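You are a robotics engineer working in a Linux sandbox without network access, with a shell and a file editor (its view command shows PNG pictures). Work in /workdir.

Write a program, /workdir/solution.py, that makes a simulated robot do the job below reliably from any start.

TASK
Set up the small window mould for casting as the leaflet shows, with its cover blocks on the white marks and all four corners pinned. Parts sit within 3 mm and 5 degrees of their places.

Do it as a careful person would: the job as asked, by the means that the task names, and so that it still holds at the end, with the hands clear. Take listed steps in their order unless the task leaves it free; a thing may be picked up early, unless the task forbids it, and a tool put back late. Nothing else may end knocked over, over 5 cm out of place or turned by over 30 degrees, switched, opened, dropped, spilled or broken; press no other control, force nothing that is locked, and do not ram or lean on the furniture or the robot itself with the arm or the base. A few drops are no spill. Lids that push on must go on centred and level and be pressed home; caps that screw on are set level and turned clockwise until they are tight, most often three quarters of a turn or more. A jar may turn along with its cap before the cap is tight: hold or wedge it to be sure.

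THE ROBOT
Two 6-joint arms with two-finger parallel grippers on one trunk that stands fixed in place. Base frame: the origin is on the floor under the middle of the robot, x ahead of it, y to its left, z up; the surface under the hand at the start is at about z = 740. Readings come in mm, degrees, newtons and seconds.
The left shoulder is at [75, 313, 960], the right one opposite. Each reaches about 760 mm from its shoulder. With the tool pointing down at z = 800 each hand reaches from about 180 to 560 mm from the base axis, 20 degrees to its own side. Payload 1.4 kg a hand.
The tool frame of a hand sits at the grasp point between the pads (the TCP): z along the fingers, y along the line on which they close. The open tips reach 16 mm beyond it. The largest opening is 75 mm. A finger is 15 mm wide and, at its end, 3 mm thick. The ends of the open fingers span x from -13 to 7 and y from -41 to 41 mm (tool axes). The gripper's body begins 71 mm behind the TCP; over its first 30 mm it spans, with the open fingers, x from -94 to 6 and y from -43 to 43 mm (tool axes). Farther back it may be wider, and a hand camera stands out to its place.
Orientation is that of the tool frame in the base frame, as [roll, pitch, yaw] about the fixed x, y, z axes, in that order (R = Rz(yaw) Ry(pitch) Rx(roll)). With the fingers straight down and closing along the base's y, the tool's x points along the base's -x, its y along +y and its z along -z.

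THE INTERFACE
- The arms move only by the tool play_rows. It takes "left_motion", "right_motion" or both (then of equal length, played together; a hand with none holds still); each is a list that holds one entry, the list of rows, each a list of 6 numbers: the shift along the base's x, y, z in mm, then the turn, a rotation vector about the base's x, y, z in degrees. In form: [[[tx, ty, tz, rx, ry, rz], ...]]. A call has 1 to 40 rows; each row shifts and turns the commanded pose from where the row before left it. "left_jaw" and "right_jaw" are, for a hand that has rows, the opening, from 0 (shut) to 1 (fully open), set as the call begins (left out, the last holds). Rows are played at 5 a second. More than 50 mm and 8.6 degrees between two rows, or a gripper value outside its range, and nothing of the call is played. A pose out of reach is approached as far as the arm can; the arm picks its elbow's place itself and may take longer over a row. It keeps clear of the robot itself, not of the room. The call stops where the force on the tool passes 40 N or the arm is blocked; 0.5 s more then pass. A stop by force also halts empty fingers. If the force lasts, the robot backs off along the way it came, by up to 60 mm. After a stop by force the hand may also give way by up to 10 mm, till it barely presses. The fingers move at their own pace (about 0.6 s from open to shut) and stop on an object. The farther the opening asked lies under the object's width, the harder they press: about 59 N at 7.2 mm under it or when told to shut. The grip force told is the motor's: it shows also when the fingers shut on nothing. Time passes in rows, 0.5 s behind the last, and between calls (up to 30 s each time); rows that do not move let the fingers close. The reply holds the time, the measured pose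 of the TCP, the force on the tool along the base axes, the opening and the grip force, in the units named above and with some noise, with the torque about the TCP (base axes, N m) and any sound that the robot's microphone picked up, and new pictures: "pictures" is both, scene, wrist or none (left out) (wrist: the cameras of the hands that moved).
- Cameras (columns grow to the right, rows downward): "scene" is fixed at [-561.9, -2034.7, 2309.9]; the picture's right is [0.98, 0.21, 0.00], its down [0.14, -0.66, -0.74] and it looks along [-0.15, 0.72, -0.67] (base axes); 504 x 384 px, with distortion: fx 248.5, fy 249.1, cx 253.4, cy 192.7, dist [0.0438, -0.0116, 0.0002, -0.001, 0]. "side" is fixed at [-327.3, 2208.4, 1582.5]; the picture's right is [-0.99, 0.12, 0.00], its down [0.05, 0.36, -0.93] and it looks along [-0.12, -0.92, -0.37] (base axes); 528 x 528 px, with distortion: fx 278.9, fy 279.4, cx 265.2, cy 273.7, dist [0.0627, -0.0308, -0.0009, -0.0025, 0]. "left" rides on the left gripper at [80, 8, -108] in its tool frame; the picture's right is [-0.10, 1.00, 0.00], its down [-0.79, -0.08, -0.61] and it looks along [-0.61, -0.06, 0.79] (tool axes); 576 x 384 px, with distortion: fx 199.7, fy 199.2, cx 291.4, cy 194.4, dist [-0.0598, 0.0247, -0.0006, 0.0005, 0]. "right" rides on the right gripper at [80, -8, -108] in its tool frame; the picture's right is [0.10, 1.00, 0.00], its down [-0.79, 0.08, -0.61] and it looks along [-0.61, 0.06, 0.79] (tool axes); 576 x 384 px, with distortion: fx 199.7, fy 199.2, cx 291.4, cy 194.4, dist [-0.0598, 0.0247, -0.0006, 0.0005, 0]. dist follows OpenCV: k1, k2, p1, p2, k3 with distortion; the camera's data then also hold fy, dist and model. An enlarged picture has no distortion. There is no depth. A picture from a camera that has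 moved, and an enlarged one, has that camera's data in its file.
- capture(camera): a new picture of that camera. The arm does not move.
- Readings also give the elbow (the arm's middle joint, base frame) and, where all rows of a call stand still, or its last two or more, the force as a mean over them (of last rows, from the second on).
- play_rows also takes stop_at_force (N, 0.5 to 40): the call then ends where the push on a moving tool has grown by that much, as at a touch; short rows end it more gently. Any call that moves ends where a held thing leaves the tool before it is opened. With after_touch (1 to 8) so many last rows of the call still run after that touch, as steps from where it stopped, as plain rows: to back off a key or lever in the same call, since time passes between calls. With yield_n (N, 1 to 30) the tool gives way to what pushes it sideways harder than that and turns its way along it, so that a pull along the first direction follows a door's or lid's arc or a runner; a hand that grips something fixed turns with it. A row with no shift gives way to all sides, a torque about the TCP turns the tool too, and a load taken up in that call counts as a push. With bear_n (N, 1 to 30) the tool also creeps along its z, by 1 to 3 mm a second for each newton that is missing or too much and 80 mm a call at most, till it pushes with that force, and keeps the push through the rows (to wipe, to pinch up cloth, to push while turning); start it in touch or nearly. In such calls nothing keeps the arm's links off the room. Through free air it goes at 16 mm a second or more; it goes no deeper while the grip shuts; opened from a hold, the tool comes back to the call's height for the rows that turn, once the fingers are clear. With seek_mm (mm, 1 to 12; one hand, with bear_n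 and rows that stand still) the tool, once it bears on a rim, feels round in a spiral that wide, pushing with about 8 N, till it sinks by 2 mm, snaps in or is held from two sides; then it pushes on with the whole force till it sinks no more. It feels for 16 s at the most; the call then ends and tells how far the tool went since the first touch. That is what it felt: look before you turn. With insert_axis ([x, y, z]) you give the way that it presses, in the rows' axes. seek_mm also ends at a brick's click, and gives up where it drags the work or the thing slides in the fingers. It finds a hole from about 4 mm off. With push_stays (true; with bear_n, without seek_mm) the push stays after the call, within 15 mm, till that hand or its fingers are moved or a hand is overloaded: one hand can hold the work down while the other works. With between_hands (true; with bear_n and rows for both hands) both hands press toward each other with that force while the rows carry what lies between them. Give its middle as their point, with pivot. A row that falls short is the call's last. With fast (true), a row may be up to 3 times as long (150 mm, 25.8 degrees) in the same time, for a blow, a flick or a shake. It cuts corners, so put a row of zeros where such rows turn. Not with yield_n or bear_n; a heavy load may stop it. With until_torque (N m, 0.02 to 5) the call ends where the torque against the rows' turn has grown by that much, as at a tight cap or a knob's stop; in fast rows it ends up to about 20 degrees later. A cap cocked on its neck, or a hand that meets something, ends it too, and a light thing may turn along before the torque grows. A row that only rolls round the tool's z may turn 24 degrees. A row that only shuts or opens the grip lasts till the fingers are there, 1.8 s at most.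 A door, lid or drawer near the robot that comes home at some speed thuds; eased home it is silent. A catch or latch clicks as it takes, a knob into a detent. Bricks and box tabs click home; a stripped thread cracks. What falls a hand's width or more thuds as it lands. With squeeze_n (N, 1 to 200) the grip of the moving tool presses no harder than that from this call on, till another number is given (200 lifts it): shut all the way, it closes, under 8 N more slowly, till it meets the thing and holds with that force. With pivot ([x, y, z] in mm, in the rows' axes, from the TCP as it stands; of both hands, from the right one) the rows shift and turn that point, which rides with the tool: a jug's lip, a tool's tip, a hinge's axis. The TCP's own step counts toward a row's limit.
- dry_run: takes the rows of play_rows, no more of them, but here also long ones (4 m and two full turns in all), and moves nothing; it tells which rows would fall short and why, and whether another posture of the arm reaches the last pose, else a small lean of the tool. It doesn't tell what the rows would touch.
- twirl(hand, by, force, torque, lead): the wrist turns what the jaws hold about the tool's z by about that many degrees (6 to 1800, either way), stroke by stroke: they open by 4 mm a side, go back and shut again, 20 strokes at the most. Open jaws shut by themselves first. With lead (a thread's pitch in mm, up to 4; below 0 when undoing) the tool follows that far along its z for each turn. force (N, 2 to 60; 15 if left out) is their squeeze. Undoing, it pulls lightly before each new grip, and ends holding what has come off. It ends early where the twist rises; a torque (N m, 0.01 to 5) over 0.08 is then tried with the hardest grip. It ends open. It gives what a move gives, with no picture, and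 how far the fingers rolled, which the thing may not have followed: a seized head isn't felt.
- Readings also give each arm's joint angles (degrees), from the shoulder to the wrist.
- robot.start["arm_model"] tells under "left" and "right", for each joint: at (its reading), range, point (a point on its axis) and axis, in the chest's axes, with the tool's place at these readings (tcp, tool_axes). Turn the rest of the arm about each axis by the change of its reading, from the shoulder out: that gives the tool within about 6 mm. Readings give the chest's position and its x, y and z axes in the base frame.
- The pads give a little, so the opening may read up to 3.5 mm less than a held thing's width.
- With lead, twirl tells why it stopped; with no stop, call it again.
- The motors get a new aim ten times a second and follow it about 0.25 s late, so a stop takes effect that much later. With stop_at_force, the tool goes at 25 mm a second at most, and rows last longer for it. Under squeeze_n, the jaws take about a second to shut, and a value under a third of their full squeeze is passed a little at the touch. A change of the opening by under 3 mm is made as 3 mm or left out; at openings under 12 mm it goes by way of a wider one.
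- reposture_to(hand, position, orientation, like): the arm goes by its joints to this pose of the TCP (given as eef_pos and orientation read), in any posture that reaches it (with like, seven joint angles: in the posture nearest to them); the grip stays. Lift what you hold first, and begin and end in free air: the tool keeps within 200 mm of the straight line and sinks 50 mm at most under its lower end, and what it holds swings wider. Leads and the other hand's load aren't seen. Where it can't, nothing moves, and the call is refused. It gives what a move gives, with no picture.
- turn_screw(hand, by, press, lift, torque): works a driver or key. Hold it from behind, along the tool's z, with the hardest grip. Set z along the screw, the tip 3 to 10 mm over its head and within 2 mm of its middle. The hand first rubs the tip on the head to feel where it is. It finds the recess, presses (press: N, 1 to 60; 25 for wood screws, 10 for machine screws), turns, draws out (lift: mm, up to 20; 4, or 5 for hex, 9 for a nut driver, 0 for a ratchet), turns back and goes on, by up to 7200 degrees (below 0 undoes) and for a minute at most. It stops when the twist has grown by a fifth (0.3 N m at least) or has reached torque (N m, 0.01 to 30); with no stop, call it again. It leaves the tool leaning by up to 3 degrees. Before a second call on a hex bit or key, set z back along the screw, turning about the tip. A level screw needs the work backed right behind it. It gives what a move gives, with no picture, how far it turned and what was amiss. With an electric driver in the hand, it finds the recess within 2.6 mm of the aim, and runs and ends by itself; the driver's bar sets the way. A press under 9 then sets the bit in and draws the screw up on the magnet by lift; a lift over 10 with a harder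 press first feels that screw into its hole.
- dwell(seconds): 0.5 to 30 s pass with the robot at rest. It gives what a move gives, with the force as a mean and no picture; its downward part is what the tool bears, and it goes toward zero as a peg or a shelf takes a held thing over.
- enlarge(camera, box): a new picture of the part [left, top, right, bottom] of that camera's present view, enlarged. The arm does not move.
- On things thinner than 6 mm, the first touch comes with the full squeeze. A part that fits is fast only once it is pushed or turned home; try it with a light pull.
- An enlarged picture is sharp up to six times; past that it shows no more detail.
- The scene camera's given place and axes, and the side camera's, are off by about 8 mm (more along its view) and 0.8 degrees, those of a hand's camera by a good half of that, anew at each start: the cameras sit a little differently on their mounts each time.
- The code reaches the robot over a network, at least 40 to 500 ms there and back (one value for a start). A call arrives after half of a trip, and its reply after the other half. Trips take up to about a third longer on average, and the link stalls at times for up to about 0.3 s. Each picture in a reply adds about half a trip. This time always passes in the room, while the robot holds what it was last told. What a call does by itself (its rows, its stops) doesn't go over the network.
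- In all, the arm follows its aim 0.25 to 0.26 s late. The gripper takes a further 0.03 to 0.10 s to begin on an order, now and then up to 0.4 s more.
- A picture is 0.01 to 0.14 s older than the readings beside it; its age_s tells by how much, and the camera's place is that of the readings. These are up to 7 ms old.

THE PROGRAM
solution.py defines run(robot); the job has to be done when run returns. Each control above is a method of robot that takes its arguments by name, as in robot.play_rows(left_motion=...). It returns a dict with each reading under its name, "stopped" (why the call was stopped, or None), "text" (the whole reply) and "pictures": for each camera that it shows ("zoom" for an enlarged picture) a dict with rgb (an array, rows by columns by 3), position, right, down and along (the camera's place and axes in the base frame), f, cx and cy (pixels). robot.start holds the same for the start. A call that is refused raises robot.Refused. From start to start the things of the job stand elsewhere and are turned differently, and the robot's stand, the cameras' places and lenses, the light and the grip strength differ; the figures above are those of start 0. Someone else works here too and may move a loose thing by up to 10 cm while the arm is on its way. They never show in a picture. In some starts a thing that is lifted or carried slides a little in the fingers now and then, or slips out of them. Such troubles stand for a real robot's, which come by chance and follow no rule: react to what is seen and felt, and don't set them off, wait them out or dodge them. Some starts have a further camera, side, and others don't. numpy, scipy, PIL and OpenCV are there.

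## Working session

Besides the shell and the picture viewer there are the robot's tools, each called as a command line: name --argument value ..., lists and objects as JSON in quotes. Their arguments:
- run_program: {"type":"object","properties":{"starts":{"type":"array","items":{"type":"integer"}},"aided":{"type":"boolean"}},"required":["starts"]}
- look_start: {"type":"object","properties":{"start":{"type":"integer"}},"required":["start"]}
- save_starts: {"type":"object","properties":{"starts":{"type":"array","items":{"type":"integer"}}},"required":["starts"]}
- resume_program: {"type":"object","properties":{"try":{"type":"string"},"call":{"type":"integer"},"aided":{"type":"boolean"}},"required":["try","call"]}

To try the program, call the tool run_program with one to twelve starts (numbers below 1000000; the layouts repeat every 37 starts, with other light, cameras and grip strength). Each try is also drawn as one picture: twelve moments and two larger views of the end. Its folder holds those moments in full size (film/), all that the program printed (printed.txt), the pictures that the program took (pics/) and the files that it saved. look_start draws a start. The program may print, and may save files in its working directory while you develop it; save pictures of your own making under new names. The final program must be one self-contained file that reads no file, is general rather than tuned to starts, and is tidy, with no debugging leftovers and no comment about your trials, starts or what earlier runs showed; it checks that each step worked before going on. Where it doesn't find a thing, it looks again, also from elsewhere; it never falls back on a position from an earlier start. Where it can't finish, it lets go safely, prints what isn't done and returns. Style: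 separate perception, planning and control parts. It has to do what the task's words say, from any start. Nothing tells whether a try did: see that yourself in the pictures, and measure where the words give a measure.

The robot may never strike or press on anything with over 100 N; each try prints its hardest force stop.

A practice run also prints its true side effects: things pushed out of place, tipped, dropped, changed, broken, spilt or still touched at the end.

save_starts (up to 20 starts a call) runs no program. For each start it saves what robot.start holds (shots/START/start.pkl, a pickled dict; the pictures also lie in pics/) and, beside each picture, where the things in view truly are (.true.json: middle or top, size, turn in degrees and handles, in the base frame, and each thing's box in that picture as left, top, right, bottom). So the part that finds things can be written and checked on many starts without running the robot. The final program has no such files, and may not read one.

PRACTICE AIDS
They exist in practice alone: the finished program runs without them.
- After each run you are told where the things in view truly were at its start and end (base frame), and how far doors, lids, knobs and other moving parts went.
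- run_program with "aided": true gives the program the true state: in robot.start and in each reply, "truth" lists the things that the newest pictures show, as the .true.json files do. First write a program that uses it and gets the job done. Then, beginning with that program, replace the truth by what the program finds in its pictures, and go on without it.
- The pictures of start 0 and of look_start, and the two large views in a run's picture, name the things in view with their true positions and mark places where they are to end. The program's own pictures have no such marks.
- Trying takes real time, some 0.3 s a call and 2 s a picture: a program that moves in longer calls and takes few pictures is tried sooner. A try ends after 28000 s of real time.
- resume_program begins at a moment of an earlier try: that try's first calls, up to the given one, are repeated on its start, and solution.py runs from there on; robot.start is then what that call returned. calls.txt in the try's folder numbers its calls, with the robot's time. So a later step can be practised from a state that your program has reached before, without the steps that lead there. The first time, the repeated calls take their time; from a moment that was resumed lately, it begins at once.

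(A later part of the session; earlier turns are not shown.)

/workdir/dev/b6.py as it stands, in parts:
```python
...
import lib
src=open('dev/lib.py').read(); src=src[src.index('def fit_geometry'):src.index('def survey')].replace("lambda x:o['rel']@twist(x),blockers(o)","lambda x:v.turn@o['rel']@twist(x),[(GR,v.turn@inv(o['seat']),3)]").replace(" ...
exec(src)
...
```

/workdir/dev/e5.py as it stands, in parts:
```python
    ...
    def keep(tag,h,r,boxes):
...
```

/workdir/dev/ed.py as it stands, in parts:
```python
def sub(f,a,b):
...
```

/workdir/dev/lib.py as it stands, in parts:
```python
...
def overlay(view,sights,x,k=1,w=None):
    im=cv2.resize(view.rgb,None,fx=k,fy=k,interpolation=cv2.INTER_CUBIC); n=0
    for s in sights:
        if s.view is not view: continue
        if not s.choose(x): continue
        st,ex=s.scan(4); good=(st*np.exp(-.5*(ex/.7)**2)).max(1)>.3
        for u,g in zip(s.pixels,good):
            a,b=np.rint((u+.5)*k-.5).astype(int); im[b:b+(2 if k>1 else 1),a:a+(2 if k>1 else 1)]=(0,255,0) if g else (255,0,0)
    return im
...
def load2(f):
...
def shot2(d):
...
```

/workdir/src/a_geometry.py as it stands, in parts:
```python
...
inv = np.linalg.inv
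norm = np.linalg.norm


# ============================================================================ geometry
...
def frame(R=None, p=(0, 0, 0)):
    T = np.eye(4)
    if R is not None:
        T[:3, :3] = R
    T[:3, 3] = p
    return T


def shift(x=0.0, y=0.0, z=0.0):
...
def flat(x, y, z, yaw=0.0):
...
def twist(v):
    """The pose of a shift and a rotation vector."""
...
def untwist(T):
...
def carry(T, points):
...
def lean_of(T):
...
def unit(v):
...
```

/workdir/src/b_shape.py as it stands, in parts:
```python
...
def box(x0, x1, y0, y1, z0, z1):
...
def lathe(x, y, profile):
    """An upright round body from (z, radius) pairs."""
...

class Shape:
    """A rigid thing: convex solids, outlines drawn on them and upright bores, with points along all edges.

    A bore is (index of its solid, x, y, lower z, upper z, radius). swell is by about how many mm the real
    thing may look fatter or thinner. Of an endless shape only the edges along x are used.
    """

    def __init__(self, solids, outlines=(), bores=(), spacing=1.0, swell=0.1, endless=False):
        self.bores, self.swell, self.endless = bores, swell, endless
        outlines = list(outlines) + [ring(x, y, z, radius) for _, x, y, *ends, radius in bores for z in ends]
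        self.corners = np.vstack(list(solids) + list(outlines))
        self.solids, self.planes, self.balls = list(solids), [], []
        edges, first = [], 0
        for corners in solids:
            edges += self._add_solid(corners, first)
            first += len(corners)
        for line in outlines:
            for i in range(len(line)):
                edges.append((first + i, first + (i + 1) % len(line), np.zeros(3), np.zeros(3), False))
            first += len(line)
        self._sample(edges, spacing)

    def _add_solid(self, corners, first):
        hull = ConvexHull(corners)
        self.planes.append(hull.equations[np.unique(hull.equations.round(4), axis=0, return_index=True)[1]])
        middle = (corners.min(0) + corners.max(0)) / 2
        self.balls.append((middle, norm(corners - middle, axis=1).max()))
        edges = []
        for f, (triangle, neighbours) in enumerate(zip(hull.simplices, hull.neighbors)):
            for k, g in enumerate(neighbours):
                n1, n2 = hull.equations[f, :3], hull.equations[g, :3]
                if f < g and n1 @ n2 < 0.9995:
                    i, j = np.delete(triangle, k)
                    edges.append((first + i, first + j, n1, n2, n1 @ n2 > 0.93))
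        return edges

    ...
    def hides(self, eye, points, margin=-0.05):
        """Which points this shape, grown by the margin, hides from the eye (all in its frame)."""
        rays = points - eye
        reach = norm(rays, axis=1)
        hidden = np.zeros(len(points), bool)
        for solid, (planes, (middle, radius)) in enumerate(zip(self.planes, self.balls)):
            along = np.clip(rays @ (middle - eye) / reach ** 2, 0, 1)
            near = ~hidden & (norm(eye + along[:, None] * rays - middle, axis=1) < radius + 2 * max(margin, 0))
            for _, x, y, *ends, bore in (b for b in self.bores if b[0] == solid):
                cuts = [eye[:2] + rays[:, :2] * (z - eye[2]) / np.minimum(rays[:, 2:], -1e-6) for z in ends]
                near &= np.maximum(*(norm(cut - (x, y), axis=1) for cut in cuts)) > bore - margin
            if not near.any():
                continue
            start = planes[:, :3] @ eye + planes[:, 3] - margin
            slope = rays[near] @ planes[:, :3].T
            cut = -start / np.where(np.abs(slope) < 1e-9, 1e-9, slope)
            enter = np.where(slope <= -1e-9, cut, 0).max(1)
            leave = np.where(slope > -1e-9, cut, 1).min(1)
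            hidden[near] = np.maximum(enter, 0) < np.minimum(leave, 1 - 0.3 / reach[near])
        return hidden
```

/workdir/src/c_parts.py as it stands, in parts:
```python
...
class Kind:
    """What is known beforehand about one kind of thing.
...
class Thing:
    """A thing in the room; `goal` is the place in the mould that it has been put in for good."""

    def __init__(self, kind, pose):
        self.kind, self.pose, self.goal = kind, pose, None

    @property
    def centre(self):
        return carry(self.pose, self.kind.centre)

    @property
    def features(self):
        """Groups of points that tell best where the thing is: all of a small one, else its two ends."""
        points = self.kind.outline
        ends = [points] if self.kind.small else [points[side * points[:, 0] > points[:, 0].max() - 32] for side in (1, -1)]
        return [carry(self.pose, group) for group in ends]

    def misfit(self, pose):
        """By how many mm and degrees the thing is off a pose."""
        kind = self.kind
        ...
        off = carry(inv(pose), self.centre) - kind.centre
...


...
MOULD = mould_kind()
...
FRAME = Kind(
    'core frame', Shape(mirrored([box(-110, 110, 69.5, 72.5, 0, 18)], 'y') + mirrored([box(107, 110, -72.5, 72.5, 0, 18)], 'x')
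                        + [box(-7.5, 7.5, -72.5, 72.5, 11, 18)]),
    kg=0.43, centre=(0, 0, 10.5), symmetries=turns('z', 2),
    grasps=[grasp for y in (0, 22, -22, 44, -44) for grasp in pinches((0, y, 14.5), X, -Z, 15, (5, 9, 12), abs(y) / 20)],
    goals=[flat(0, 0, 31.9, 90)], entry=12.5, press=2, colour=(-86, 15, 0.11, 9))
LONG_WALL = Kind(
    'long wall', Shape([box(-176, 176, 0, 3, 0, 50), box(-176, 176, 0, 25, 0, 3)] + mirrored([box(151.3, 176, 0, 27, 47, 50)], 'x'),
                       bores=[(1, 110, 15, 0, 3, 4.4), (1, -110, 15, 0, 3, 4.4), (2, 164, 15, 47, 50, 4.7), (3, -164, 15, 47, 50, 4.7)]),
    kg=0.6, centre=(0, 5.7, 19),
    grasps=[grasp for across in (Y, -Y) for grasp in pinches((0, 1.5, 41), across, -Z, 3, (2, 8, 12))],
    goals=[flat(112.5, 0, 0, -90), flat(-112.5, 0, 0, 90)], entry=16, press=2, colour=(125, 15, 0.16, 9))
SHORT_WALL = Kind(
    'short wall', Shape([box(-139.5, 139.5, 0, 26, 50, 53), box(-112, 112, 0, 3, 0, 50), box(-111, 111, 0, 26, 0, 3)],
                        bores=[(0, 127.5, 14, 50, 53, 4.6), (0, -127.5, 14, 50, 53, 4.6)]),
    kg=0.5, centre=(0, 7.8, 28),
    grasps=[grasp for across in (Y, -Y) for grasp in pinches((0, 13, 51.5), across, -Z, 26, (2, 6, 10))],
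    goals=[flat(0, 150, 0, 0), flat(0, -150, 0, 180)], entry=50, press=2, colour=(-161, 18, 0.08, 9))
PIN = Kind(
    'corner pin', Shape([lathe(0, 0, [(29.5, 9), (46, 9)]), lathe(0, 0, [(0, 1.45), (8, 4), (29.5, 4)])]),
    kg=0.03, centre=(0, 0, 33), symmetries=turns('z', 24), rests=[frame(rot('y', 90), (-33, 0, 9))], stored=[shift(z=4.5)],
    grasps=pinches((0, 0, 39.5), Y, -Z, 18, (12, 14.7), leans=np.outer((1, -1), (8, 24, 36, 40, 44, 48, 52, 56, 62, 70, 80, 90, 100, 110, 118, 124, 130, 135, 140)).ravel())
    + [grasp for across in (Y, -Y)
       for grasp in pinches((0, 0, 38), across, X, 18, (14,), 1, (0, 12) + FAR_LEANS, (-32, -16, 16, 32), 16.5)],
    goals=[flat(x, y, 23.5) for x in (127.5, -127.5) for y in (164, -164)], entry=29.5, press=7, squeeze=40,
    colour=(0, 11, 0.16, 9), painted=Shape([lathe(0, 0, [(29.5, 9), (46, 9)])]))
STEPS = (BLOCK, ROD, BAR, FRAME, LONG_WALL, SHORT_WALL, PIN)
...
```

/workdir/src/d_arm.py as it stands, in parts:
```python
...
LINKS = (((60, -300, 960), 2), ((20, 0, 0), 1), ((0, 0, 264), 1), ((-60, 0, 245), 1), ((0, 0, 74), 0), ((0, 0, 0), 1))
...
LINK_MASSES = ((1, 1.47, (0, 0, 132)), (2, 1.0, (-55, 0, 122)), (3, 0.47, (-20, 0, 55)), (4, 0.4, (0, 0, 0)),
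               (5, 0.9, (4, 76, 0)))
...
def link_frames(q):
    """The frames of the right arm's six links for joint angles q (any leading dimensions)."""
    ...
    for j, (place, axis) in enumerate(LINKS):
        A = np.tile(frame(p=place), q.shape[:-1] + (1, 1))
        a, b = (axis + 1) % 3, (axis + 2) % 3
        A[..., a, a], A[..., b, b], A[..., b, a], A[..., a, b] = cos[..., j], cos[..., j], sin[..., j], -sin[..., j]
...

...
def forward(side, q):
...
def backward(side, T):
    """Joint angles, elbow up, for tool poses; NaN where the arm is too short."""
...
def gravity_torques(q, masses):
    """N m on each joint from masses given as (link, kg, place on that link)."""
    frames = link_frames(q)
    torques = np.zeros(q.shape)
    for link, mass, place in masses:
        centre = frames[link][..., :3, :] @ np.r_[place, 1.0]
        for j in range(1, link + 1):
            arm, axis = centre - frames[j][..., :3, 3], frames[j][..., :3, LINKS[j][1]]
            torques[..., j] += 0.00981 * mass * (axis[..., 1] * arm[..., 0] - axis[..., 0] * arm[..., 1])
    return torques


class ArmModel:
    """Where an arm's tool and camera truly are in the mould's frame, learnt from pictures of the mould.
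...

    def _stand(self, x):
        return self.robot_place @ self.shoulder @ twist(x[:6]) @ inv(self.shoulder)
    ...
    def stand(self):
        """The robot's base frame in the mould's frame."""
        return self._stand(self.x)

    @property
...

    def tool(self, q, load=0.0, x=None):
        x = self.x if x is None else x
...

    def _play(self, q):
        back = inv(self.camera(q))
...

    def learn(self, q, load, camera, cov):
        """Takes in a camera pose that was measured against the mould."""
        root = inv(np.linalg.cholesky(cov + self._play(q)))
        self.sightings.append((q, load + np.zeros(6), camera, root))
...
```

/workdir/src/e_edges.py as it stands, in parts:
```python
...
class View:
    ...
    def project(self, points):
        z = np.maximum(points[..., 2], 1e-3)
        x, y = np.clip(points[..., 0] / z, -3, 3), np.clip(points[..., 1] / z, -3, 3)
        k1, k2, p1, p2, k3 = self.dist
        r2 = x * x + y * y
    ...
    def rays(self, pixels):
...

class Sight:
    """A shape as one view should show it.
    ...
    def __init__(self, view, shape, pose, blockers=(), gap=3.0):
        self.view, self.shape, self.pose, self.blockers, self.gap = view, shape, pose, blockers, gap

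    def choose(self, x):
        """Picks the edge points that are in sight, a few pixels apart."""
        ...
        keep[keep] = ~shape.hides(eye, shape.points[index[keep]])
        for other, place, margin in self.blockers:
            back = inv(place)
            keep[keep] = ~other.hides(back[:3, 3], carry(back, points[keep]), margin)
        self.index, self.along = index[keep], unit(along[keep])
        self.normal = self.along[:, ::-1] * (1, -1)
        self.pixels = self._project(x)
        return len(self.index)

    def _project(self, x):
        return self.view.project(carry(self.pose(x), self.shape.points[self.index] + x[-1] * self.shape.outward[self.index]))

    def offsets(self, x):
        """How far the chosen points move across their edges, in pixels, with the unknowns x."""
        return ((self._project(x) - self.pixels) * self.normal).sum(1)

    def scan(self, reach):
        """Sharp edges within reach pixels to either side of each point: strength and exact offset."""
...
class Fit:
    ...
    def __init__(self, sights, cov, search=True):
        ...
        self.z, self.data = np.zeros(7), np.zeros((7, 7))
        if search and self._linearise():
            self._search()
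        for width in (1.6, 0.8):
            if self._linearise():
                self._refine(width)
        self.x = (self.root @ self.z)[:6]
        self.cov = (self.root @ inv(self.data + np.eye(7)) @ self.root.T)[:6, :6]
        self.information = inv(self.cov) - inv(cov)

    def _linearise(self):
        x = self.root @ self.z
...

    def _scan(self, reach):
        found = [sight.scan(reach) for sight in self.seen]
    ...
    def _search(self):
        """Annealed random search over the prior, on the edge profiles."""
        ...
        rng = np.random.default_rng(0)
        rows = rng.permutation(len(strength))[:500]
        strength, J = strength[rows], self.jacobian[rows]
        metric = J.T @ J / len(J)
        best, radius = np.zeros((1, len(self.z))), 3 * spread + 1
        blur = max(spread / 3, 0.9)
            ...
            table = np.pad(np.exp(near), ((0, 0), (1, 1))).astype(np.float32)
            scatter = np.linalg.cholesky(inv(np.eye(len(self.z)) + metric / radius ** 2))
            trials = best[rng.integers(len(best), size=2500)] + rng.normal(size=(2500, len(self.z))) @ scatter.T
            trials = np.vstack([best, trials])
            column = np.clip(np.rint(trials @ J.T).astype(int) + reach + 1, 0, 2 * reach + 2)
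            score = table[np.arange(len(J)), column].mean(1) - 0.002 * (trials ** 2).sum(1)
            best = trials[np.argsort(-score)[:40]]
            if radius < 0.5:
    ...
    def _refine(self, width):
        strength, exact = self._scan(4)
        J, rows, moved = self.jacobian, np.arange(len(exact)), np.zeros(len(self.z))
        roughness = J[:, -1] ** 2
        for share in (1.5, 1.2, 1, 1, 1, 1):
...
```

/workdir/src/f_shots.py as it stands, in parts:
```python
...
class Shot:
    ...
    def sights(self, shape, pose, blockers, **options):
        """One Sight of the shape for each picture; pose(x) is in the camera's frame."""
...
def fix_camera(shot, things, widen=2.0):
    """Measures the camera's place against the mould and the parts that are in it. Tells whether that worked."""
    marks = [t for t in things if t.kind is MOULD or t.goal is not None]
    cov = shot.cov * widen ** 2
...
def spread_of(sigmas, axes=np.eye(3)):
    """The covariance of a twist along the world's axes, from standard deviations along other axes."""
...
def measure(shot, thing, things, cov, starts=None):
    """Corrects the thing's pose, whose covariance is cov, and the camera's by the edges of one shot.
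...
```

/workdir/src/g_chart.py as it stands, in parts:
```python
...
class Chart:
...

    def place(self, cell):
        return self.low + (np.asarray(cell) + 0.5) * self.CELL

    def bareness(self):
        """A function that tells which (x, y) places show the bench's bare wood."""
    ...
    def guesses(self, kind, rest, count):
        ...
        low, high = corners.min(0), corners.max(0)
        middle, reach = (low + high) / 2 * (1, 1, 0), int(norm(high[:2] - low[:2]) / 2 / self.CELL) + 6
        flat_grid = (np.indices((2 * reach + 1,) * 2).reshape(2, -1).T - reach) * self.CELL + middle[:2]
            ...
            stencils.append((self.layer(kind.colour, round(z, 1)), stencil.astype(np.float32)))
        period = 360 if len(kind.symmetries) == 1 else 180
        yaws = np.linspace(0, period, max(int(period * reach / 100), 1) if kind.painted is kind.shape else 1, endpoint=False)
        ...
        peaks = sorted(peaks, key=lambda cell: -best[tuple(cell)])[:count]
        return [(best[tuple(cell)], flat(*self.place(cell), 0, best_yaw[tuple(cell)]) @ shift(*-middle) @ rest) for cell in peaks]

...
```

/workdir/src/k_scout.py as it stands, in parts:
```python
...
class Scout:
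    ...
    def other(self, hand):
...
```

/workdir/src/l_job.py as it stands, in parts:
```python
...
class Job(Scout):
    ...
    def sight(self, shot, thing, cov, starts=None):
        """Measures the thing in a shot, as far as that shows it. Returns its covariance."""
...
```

View /workdir/pics/mont.png

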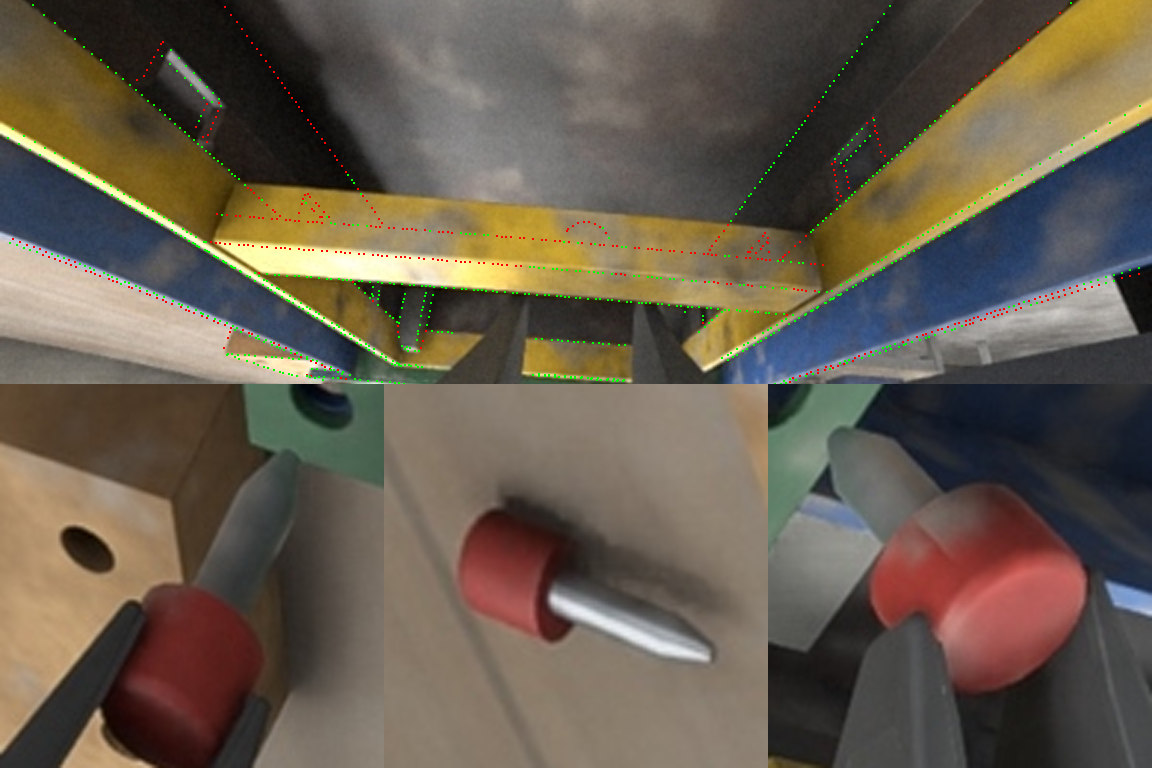

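```bash
cd /workdir; export OMP_NUM_THREADS=1; cat > dev/t2.py <<'EOF'
import sys; sys.path.insert(0,'dev')
from lib import *
S,D=load2('runs/032_start6')
for z0 in (1,2,3,4,5,6):
    sh,things=shot2(S[457]); t=[t for t in things if t.kind is FRAME][0]
    shape=Shape([box(-7.5,7.5,-69.5,69.5,z0,18)]); s=sh.sights(shape,lambda x:inv(sh.camera)@t.pose,sh.hands)[0]; s.choose(np.zeros(7)); st,ex=s.scan(8)
    low=shape.points[s.index][:,2]<z0+.01; k=st.argmax(1); print(z0,np.median(np.abs(ex[np.arange(len(k)),k][low])))
S,D=load2('runs/032_start0'); obs=[]
for n,d in S.items():
    for m in d['measures']:
        sh,things=shot2(d); t=things[m['index']]
        if t.kind is PIN and not d['held'] and abs(m['after'][2,3]-23)<5 and lean_of(m['after'])<20 and n<760: obs.append((sh,things,t,m))
obs=obs[::2]; print(len(obs))
for r,c,top,cb in ((9,0,46,0),(9,1,46,0),(9,1.5,46,0),(9,1,46,.7),(9,1.5,46,1),(8.8,1,46,0),(9,1,45.5,0)):
    prof=([(29.5,r-cb),(29.5+cb,r)] if cb else [(29.5,r)])+([(top-c,r),(top,r-c)] if c else [(top,r)])
    PIN.shape=Shape([lathe(0,0,prof),lathe(0,0,[(0,1.45),(8,4),(29.5,4)])],swell=.25); E=[]
    for sh,things,t,m in obs:
        sh.camera=m['camera']; sh.cov=m['scov']; t.pose=flat(*m['after'][:2,3],23.5)
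        fit,cov=measure(sh,t,things,spread_of((2,2,2,1,1,1))); E.append((t.pose[2,3]-23.5,fit.support,fit.count,np.sqrt(cov[2,2])))
    E=np.array(E); print(r,c,top,cb,E.mean(0),E[:,0].std().round(2))
EOF
python dev/t2.py
```

```text
1 2.7191298753023148
2 0.943433890119195
3 0.9598825164139271
4 2.77561154961586
5 4.594129383563995
6 6.366932362318039
21
9 0 46 0 [ -1.22   0.92 141.24   1.56] 1.01
9 1 46 0 [ -0.16   0.85 217.24   1.37] 1.31
9 1.5 46 0 [  0.4    0.8  217.86   1.43] 0.95
9 1 46 0.7 [ -0.     0.85 217.38   1.4 ] 1.34
9 1.5 46 1 [  0.96   0.79 215.05   1.45] 0.95
8.8 1 46 0 [ -0.4    0.85 220.71   1.38] 0.81
9 1 45.5 0 [  0.21   0.85 217.     1.37] 1.45
```

```bash
cd /workdir; cp -r src dev/src_032; cat > dev/ee.py <<'EOF'
import sys; sys.path.insert(0,'dev')
from ed import *
B='b_shape.py'
sub(B,"self.solids, self.planes, self.balls = list(solids), [], []","self.solids, self.planes = list(solids), []\n        self.middles, self.radii = (np.array(column) for column in zip(*map(ball_round, solids)))\n        self.middle, self.radius = ball_round(self.corners)")
sub(B,"""        middle = (corners.min(0) + corners.max(0)) / 2
        self.balls.append((middle, norm(corners - middle, axis=1).max()))
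""","")
sub(B,"class Shape:","""def ball_round(points):
    middle = (points.min(0) + points.max(0)) / 2
    return middle, norm(points - middle, axis=1).max()


class Shape:""")
cut(B,"        rays = points - eye\n",None,'''        rays, to_middles = points - eye, self.middles - eye
        squares, dots = (rays ** 2).sum(1), rays @ to_middles.T
        along = np.minimum(np.maximum(dots / squares[:, None], 0), 1)
        passes = (to_middles ** 2).sum(1) + along * (along * squares[:, None] - 2 * dots) < (self.radii + 2 * max(margin, 0)) ** 2
        hidden = np.zeros(len(points), bool)
        for solid in np.flatnonzero(passes.any(0)):
            planes, near = self.planes[solid], passes[:, solid] & ~hidden
            for _, x, y, *ends, bore in (b for b in self.bores if b[0] == solid):
                cuts = [eye[:2] + rays[:, :2] * (z - eye[2]) / np.minimum(rays[:, 2:], -1e-6) for z in ends]
                near &= np.maximum(*(norm(cut - (x, y), axis=1) for cut in cuts)) > bore - margin
            slope = planes[:, :3] @ rays[near].T + 1e-9
            cut = (margin - planes[:, :3] @ eye - planes[:, 3])[:, None] / slope
            enter, leave = np.where(slope < 0, cut, 0).max(0), np.where(slope > 0, cut, 1).min(0)
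            hidden[near] = np.maximum(enter, 0) < np.minimum(leave, 1 - 0.3 / np.sqrt(squares[near]))
        return hidden

''')
D='d_arm.py'
cut(D,"    def _stand(self, x):","    @property\n    def stand",'''    def _stand(self, place):
        return self.robot_place @ self.shoulder @ twist(place) @ inv(self.shoulder)

    def _strains(self, q, load):
        """What each joint's zero, flex and gain are multiplied by."""
        torques = gravity_torques(q, LINK_MASSES) + load - self.MID_TORQUES
        return np.stack([np.ones(q.shape), torques, (q - self.MID_ANGLES) / 50], -2)

    def _bend(self, q, load):
        return (self._strains(q, load) * self.x[6:24].reshape(3, 6)).sum(-2)

''')
sub(D,"return self._stand(self.x)\n","return self._stand(self.x[:6])\n")
cut(D,"    def tool(self, q, load=0.0, x=None):","    def _play(self, q):",'''    def tool(self, q, load=0.0):
        return self.stand @ forward(self.side, q + self._bend(q, load))

    def camera(self, q, load=0.0):
        return self.tool(q, load) @ self.seat

    def joints(self, T, load=0.0):
        """The joint readings at which the tool truly has pose T."""
        true = backward(self.side, inv(self.stand) @ T)
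        return true - self._bend(true - self._bend(true, load), load)

    def _slopes(self, q, load):
        """How the camera moves, as a twist in its own frame, with each of the unknowns."""
        steps, stand, seat = 0.01 * np.eye(6), self.stand, self.seat
        bent = (q + self._bend(q, load))[..., None, :]
        arm = forward(self.side, bent)
        moves = inv(stand @ arm @ seat) @ np.concatenate([
            np.array([self._stand(self.x[:6] + d) for d in steps]) @ arm @ seat,
            stand @ forward(self.side, bent + steps) @ seat,
            stand @ arm @ np.array([self.nominal_seat @ twist(self.x[24:] + d) for d in steps])], -3)
        J = untwist(moves.reshape(-1, 4, 4)).reshape(q.shape[:-1] + (18, 6)).swapaxes(-1, -2) / 0.01
        by_joints = J[..., None, 6:12] * self._strains(q, load)[..., None, :, :]
        return np.concatenate([J[..., :6], by_joints.reshape(q.shape[:-1] + (6, 18)), J[..., 12:]], -1)

''')
cut(D,"    def _play(self, q):","    def learn(",'''    def _play(self, slopes):
        J = slopes[:, 6:12] * self.PLAY
        return J @ J.T + np.diag([0.2, 0.2, 0.2, 0.04, 0.04, 0.04]) ** 2

    def camera_spread(self, q):
        """Covariance of the camera's pose, as a twist in its own frame."""
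        J = self._slopes(q, 0.0)
        return J @ self.cov @ J.T + self._play(J)

''')
sub(D,"cov + self._play(q))","cov + self._play(self._slopes(q, load)))")
cut(D,"    frames = link_frames(q)\n    torques","class ArmModel",'''    frames = link_frames(q)
    torques, moment, carried = np.zeros(q.shape), 0.0, 0.0
    for j in range(5, 0, -1):
        for _, mass, place in (entry for entry in masses if entry[0] == j):
            moment, carried = moment + mass * (frames[j][..., :2, :3] @ place + frames[j][..., :2, 3]), carried + mass
        arm, axis = moment - carried * frames[j][..., :2, 3], frames[j][..., :2, LINKS[j][1]]
        torques[..., j] = 0.00981 * (axis[..., 1] * arm[..., 0] - axis[..., 0] * arm[..., 1])
    return torques


''')
sub(D,"        A = np.tile(frame(p=place), q.shape[:-1] + (1, 1))\n","        A = np.empty(q.shape[:-1] + (4, 4))\n        A[...] = frame(p=place)\n")
sub('a_geometry.py',"    T = np.eye(4)\n    if R","    T = IDENTITY.copy()\n    if R")
sub('a_geometry.py',"norm = np.linalg.norm\n","norm = np.linalg.norm\nIDENTITY = np.eye(4)\n")
E='e_edges.py'
sub(E,"""        self.view, self.shape, self.pose, self.blockers, self.gap = view, shape, pose, blockers, gap
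""","""        self.view, self.shape, self.pose, self.gap = view, shape, pose, gap
        middle = carry(pose(np.zeros(7)), shape.middle)
        self.blockers = [(other, inv(place), margin) for other, place, margin in blockers
                         if may_hide(carry(place, other.middle), other.radius, middle, shape.radius + 25)]
""")
sub(E,"""        for other, place, margin in self.blockers:
            back = inv(place)
            keep[keep] = ~other.hides(back[:3, 3], carry(back, points[keep]), margin)
""","""        for other, back, margin in self.blockers:
            if keep.any():
                keep[keep] = ~other.hides(back[:3, 3], carry(back, points[keep]), margin)
""")
sub(E,"class Sight:",'''def may_hide(middle, radius, other_middle, other_radius):
    """Whether one ball may hide part of another from the origin."""
    near, far = np.sqrt(middle @ middle), np.sqrt(other_middle @ other_middle)
    if near < radius or far < other_radius:
        return near - radius < far + other_radius
    apart = np.arccos(min(middle @ other_middle / near / far, 1))
    return near - radius < far + other_radius and apart < np.arcsin(radius / near) + np.arcsin(other_radius / far)


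class Sight:''')
sub(E,"""        self.index, self.along = index[keep], unit(along[keep])
        self.normal = self.along[:, ::-1] * (1, -1)
        self.pixels = self._project(x)
        return len(self.index)

    def _project(self, x):
        return self.view.project(carry(self.pose(x), self.shape.points[self.index] + x[-1] * self.shape.outward[self.index]))

    def offsets(self, x):
        \"\"\"How far the chosen points move across their edges, in pixels, with the unknowns x.\"\"\"
        return ((self._project(x) - self.pixels) * self.normal).sum(1)
""","""        self.index, self.along = index[keep], unit(along[keep])
        self.normal = self.along[:, ::-1] * (1, -1)
        return len(self.index)

    def slopes(self, x, steps):
        \"\"\"Puts the chosen points where the unknowns x have them. Returns the pixels that each step moves them across their edges.\"\"\"
        points, outward = self.shape.points[self.index], self.shape.outward[self.index]
        pixels = self.view.project(np.array([carry(self.pose(y), points + y[-1] * outward) for y in (x, *(x + 0.01 * steps))]))
        self.pixels = pixels[0]
        return ((pixels[1:] - self.pixels) * self.normal).sum(2).T / 0.01
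""")
cut(E,"        if search and self._linearise():","        self.x = (self.root",'''        if search and self._linearise():
            self._search()
        if self._linearise():
            self._refine(1.6)
            self._linearise(choose=False)
            self._refine(0.8)
''')
cut(E,"    def _linearise(self):","    def _scan(",'''    def _linearise(self, choose=True):
        x = self.root @ self.z
        if choose:
            self.seen = [sight for sight in self.sights if sight.choose(x)]
        if self.seen:
            self.jacobian = np.vstack([sight.slopes(x, self.root.T) for sight in self.seen])
        return bool(self.seen)

''')
sub(E,"rng.permutation(len(strength))[:500]","rng.permutation(len(strength))[:300]")
sub(E,"""            trials = best[rng.integers(len(best), size=2500)] + rng.normal(size=(2500, len(self.z))) @ scatter.T
            trials = np.vstack([best, trials])
            column = np.clip(np.rint(trials @ J.T).astype(int) + reach + 1, 0, 2 * reach + 2)
            score = table[np.arange(len(J)), column].mean(1) - 0.002 * (trials ** 2).sum(1)
""","""            trials = best[rng.integers(len(best), size=1500)] + rng.normal(size=(1500, 7)) @ scatter.T
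            trials = np.vstack([best, trials])
            column = np.clip(trials.astype(np.float32) @ J.T + (reach + 1.5), 0, 2 * reach + 2).astype(np.int32)
            score = table.take(column + starts).mean(1) - 0.002 * (trials ** 2).sum(1)
""")
sub(E,"strength, J = strength[rows], self.jacobian[rows]\n","strength, J = strength[rows], self.jacobian[rows].astype(np.float32)\n        starts = np.arange(len(J), dtype=np.int32) * (2 * reach + 3)\n")
sub(E,"np.zeros((1, len(self.z))), 3","np.zeros((1, 7)), 3")
sub(E,"np.eye(len(self.z)) + metric","np.eye(7) + metric")
sub(E,"np.zeros(len(self.z))\n","np.zeros(7)\n")
sub(E,"""        x, y = np.clip(points[..., 0] / z, -3, 3), np.clip(points[..., 1] / z, -3, 3)
""","""        x, y = (np.minimum(np.maximum(points[..., k] / z, -3), 3) for k in (0, 1))
""")
F='f_shots.py'
sub(F,"if t.kind is MOULD or t.goal is not None]","if t.kind is MOULD or (t.goal is not None and t.kind in (FRAME, LONG_WALL, SHORT_WALL))]")
G='g_chart.py'
cut(G,"        middle, reach = (low + high)","        period = 360",'''        levels = [(low[2] + high[2]) / 2] if high[2] - low[2] < 21 else [low[2] + 1.5, high[2] - 1.5]
        pool = 1 if kind.small or len(levels) == 1 else 2
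        middle, reach = (low + high) / 2 * (1, 1, 0), int((norm(high[:2] - low[:2]) / 2 + 15) / self.CELL / pool)
        flat_grid = (np.indices((2 * reach + 1,) * 2).reshape(2, -1).T - reach) * self.CELL * pool + middle[:2]
        stencils = []
        for z in levels:
            distance = kind.painted.distance(carry(inv(rest), np.c_[flat_grid, np.full(len(flat_grid), z)]))
            inside, around = distance < 1.2 * pool - 0.4, (distance > 4) & (distance < 10)
            stencil = (inside / inside.sum() - 0.7 * around / around.sum()).reshape(2 * reach + 1, -1)
            layer = cv2.resize(self.layer(kind.colour, round(z, 1)), None, fx=1 / pool, fy=1 / pool, interpolation=cv2.INTER_AREA)
            stencils.append((layer, stencil.astype(np.float32)))
''')
sub(G,"flat(*self.place(cell), 0, best_yaw[tuple(cell)]) @ shift(*-middle) @ rest) for cell in peaks]","flat(*self.low + (cell + 0.5) * self.CELL * pool, 0, best_yaw[tuple(cell)]) @ shift(*-middle) @ rest)\n                for cell in peaks]")
sub(G,"""    def place(self, cell):
        return self.low + (np.asarray(cell) + 0.5) * self.CELL

""","")
C='c_parts.py'
sub(C,"box(-7.5, 7.5, -72.5, 72.5, 11, 18)","box(-7.5, 7.5, -72.5, 72.5, 2.5, 18)")
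sub(C,"Shape([lathe(0, 0, [(29.5, 9), (46, 9)]), lathe(0, 0, [(0, 1.45), (8, 4), (29.5, 4)])])","Shape([PIN_HEAD, lathe(0, 0, [(0, 1.45), (8, 4), (29.5, 4)])], swell=0.3)")
sub(C,"painted=Shape([lathe(0, 0, [(29.5, 9), (46, 9)])])","painted=Shape([PIN_HEAD])")
sub(C,"PIN = Kind(","PIN_HEAD = lathe(0, 0, [(29.5, 8.85), (45.7, 8.85)])\nPIN = Kind(")
sub('dev/lib.py',"        if not s.choose(x): continue\n","        if not s.choose(x): continue\n        s.slopes(x,np.eye(7))\n")
EOF
python dev/ee.py; cat dev/g9.py
```

```text
from g8 import *
def err(t,tr):
    if not tr: return 999,0
    x=min(tr,key=lambda x:norm(x.centre-t.centre)); d=norm(x.centre-t.centre)
    a=min(norm(rotvec((inv(x.pose@S)@t.pose)[:3,:3])) for S in t.kind.symmetries)
    return d,a
for s in map(int,sys.argv[1:]):
    S,truth,things=prepared(RUNS[s]); C=Chart(S,things[1]); t0=time.time(); line=f'{s}:'
    for k in (LONG_WALL,SHORT_WALL,FRAME,PIN_BLOCK,BAR,ROD,RACK,PIN,BLOCK):
        n=len(k.goals) or 1; tr=[x for x in truth if x.kind is k]
        rests=k.stored if k in(ROD,BAR) else k.rests+k.stored
        F=find_things(C,k,things,n+(k in(BLOCK,PIN)),rests); things+=F[:n]
        line+=f' {k.name.split()[-1]}'+('!' if len(F)<n else '')+'['+' '.join('%.0f/%.0f'%(100*t.dev[0],100*t.dev[1])+(':%.0f,%.0f'%err(t,tr) if max(err(t,tr)[0]/2,err(t,tr)[1]/8)>1 else '') for t in F)+']'
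    print(line,round(time.time()-t0),flush=True)
    pickle.dump(([(t.kind.name,t.pose) for t in things]),open(f'dev/found{s}.pkl','wb'))
```

```bash
cd /workdir && wc -l src/*.py && ls dev | head -80 && ls runs | tail -20
```

```text
   102 src/a_geometry.py
   115 src/b_shape.py
   151 src/c_parts.py
   169 src/d_arm.py
   190 src/e_edges.py
   253 src/f_shots.py
   154 src/g_chart.py
   154 src/h_room.py
   170 src/i_plan.py
   156 src/j_control.py
   193 src/k_scout.py
   193 src/l_job.py
  2000 total
a1.py
a2.py
a3.py
a4.py
a5.py
a6.py
a7.py
a8.py
a9.py
b1.py
b2.py
b3.py
b4.py
b5.py
b6.py
basefit.pkl
c1.py
c2.py
c3.py
c4.py
c5.py
c6.py
c7.py
c8.py
e1.py
e10.py
e11.py
e12.py
e13.py
e2.py
e3.py
e4.py
e5.py
e6.py
e7.py
e8.py
e9.py
ed.py
ee.py
ex_base.py
found0.pkl
found10.pkl
found11.pkl
found12.pkl
found2.pkl
found3.pkl
found4.pkl
found5.pkl
found6.pkl
found7.pkl
found8.pkl
found9.pkl
g1.py
g10.py
g2.py
g3.py
g4.py
g5.py
g6.py
g7.py
g8.py
g9.py
hooks.py
kin0.py
layouts.pkl
layouts.py
lib.py
m0.pkl
mk.py
mk0.py
mont.py
p1.py
p2.py
p3.py
q1.py
r1.py
res.sh
s.py
src_032
survey_base.pkl
024_start6
025_start12
025_start6
026_start12
027_start6
028_start13
028_start14
028_start17
028_start18
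028_start21
028_start22
028_start23
028_start26
029_start18
030_start18
031_start18
032_start0
032_start4
032_start6
032_start9
```

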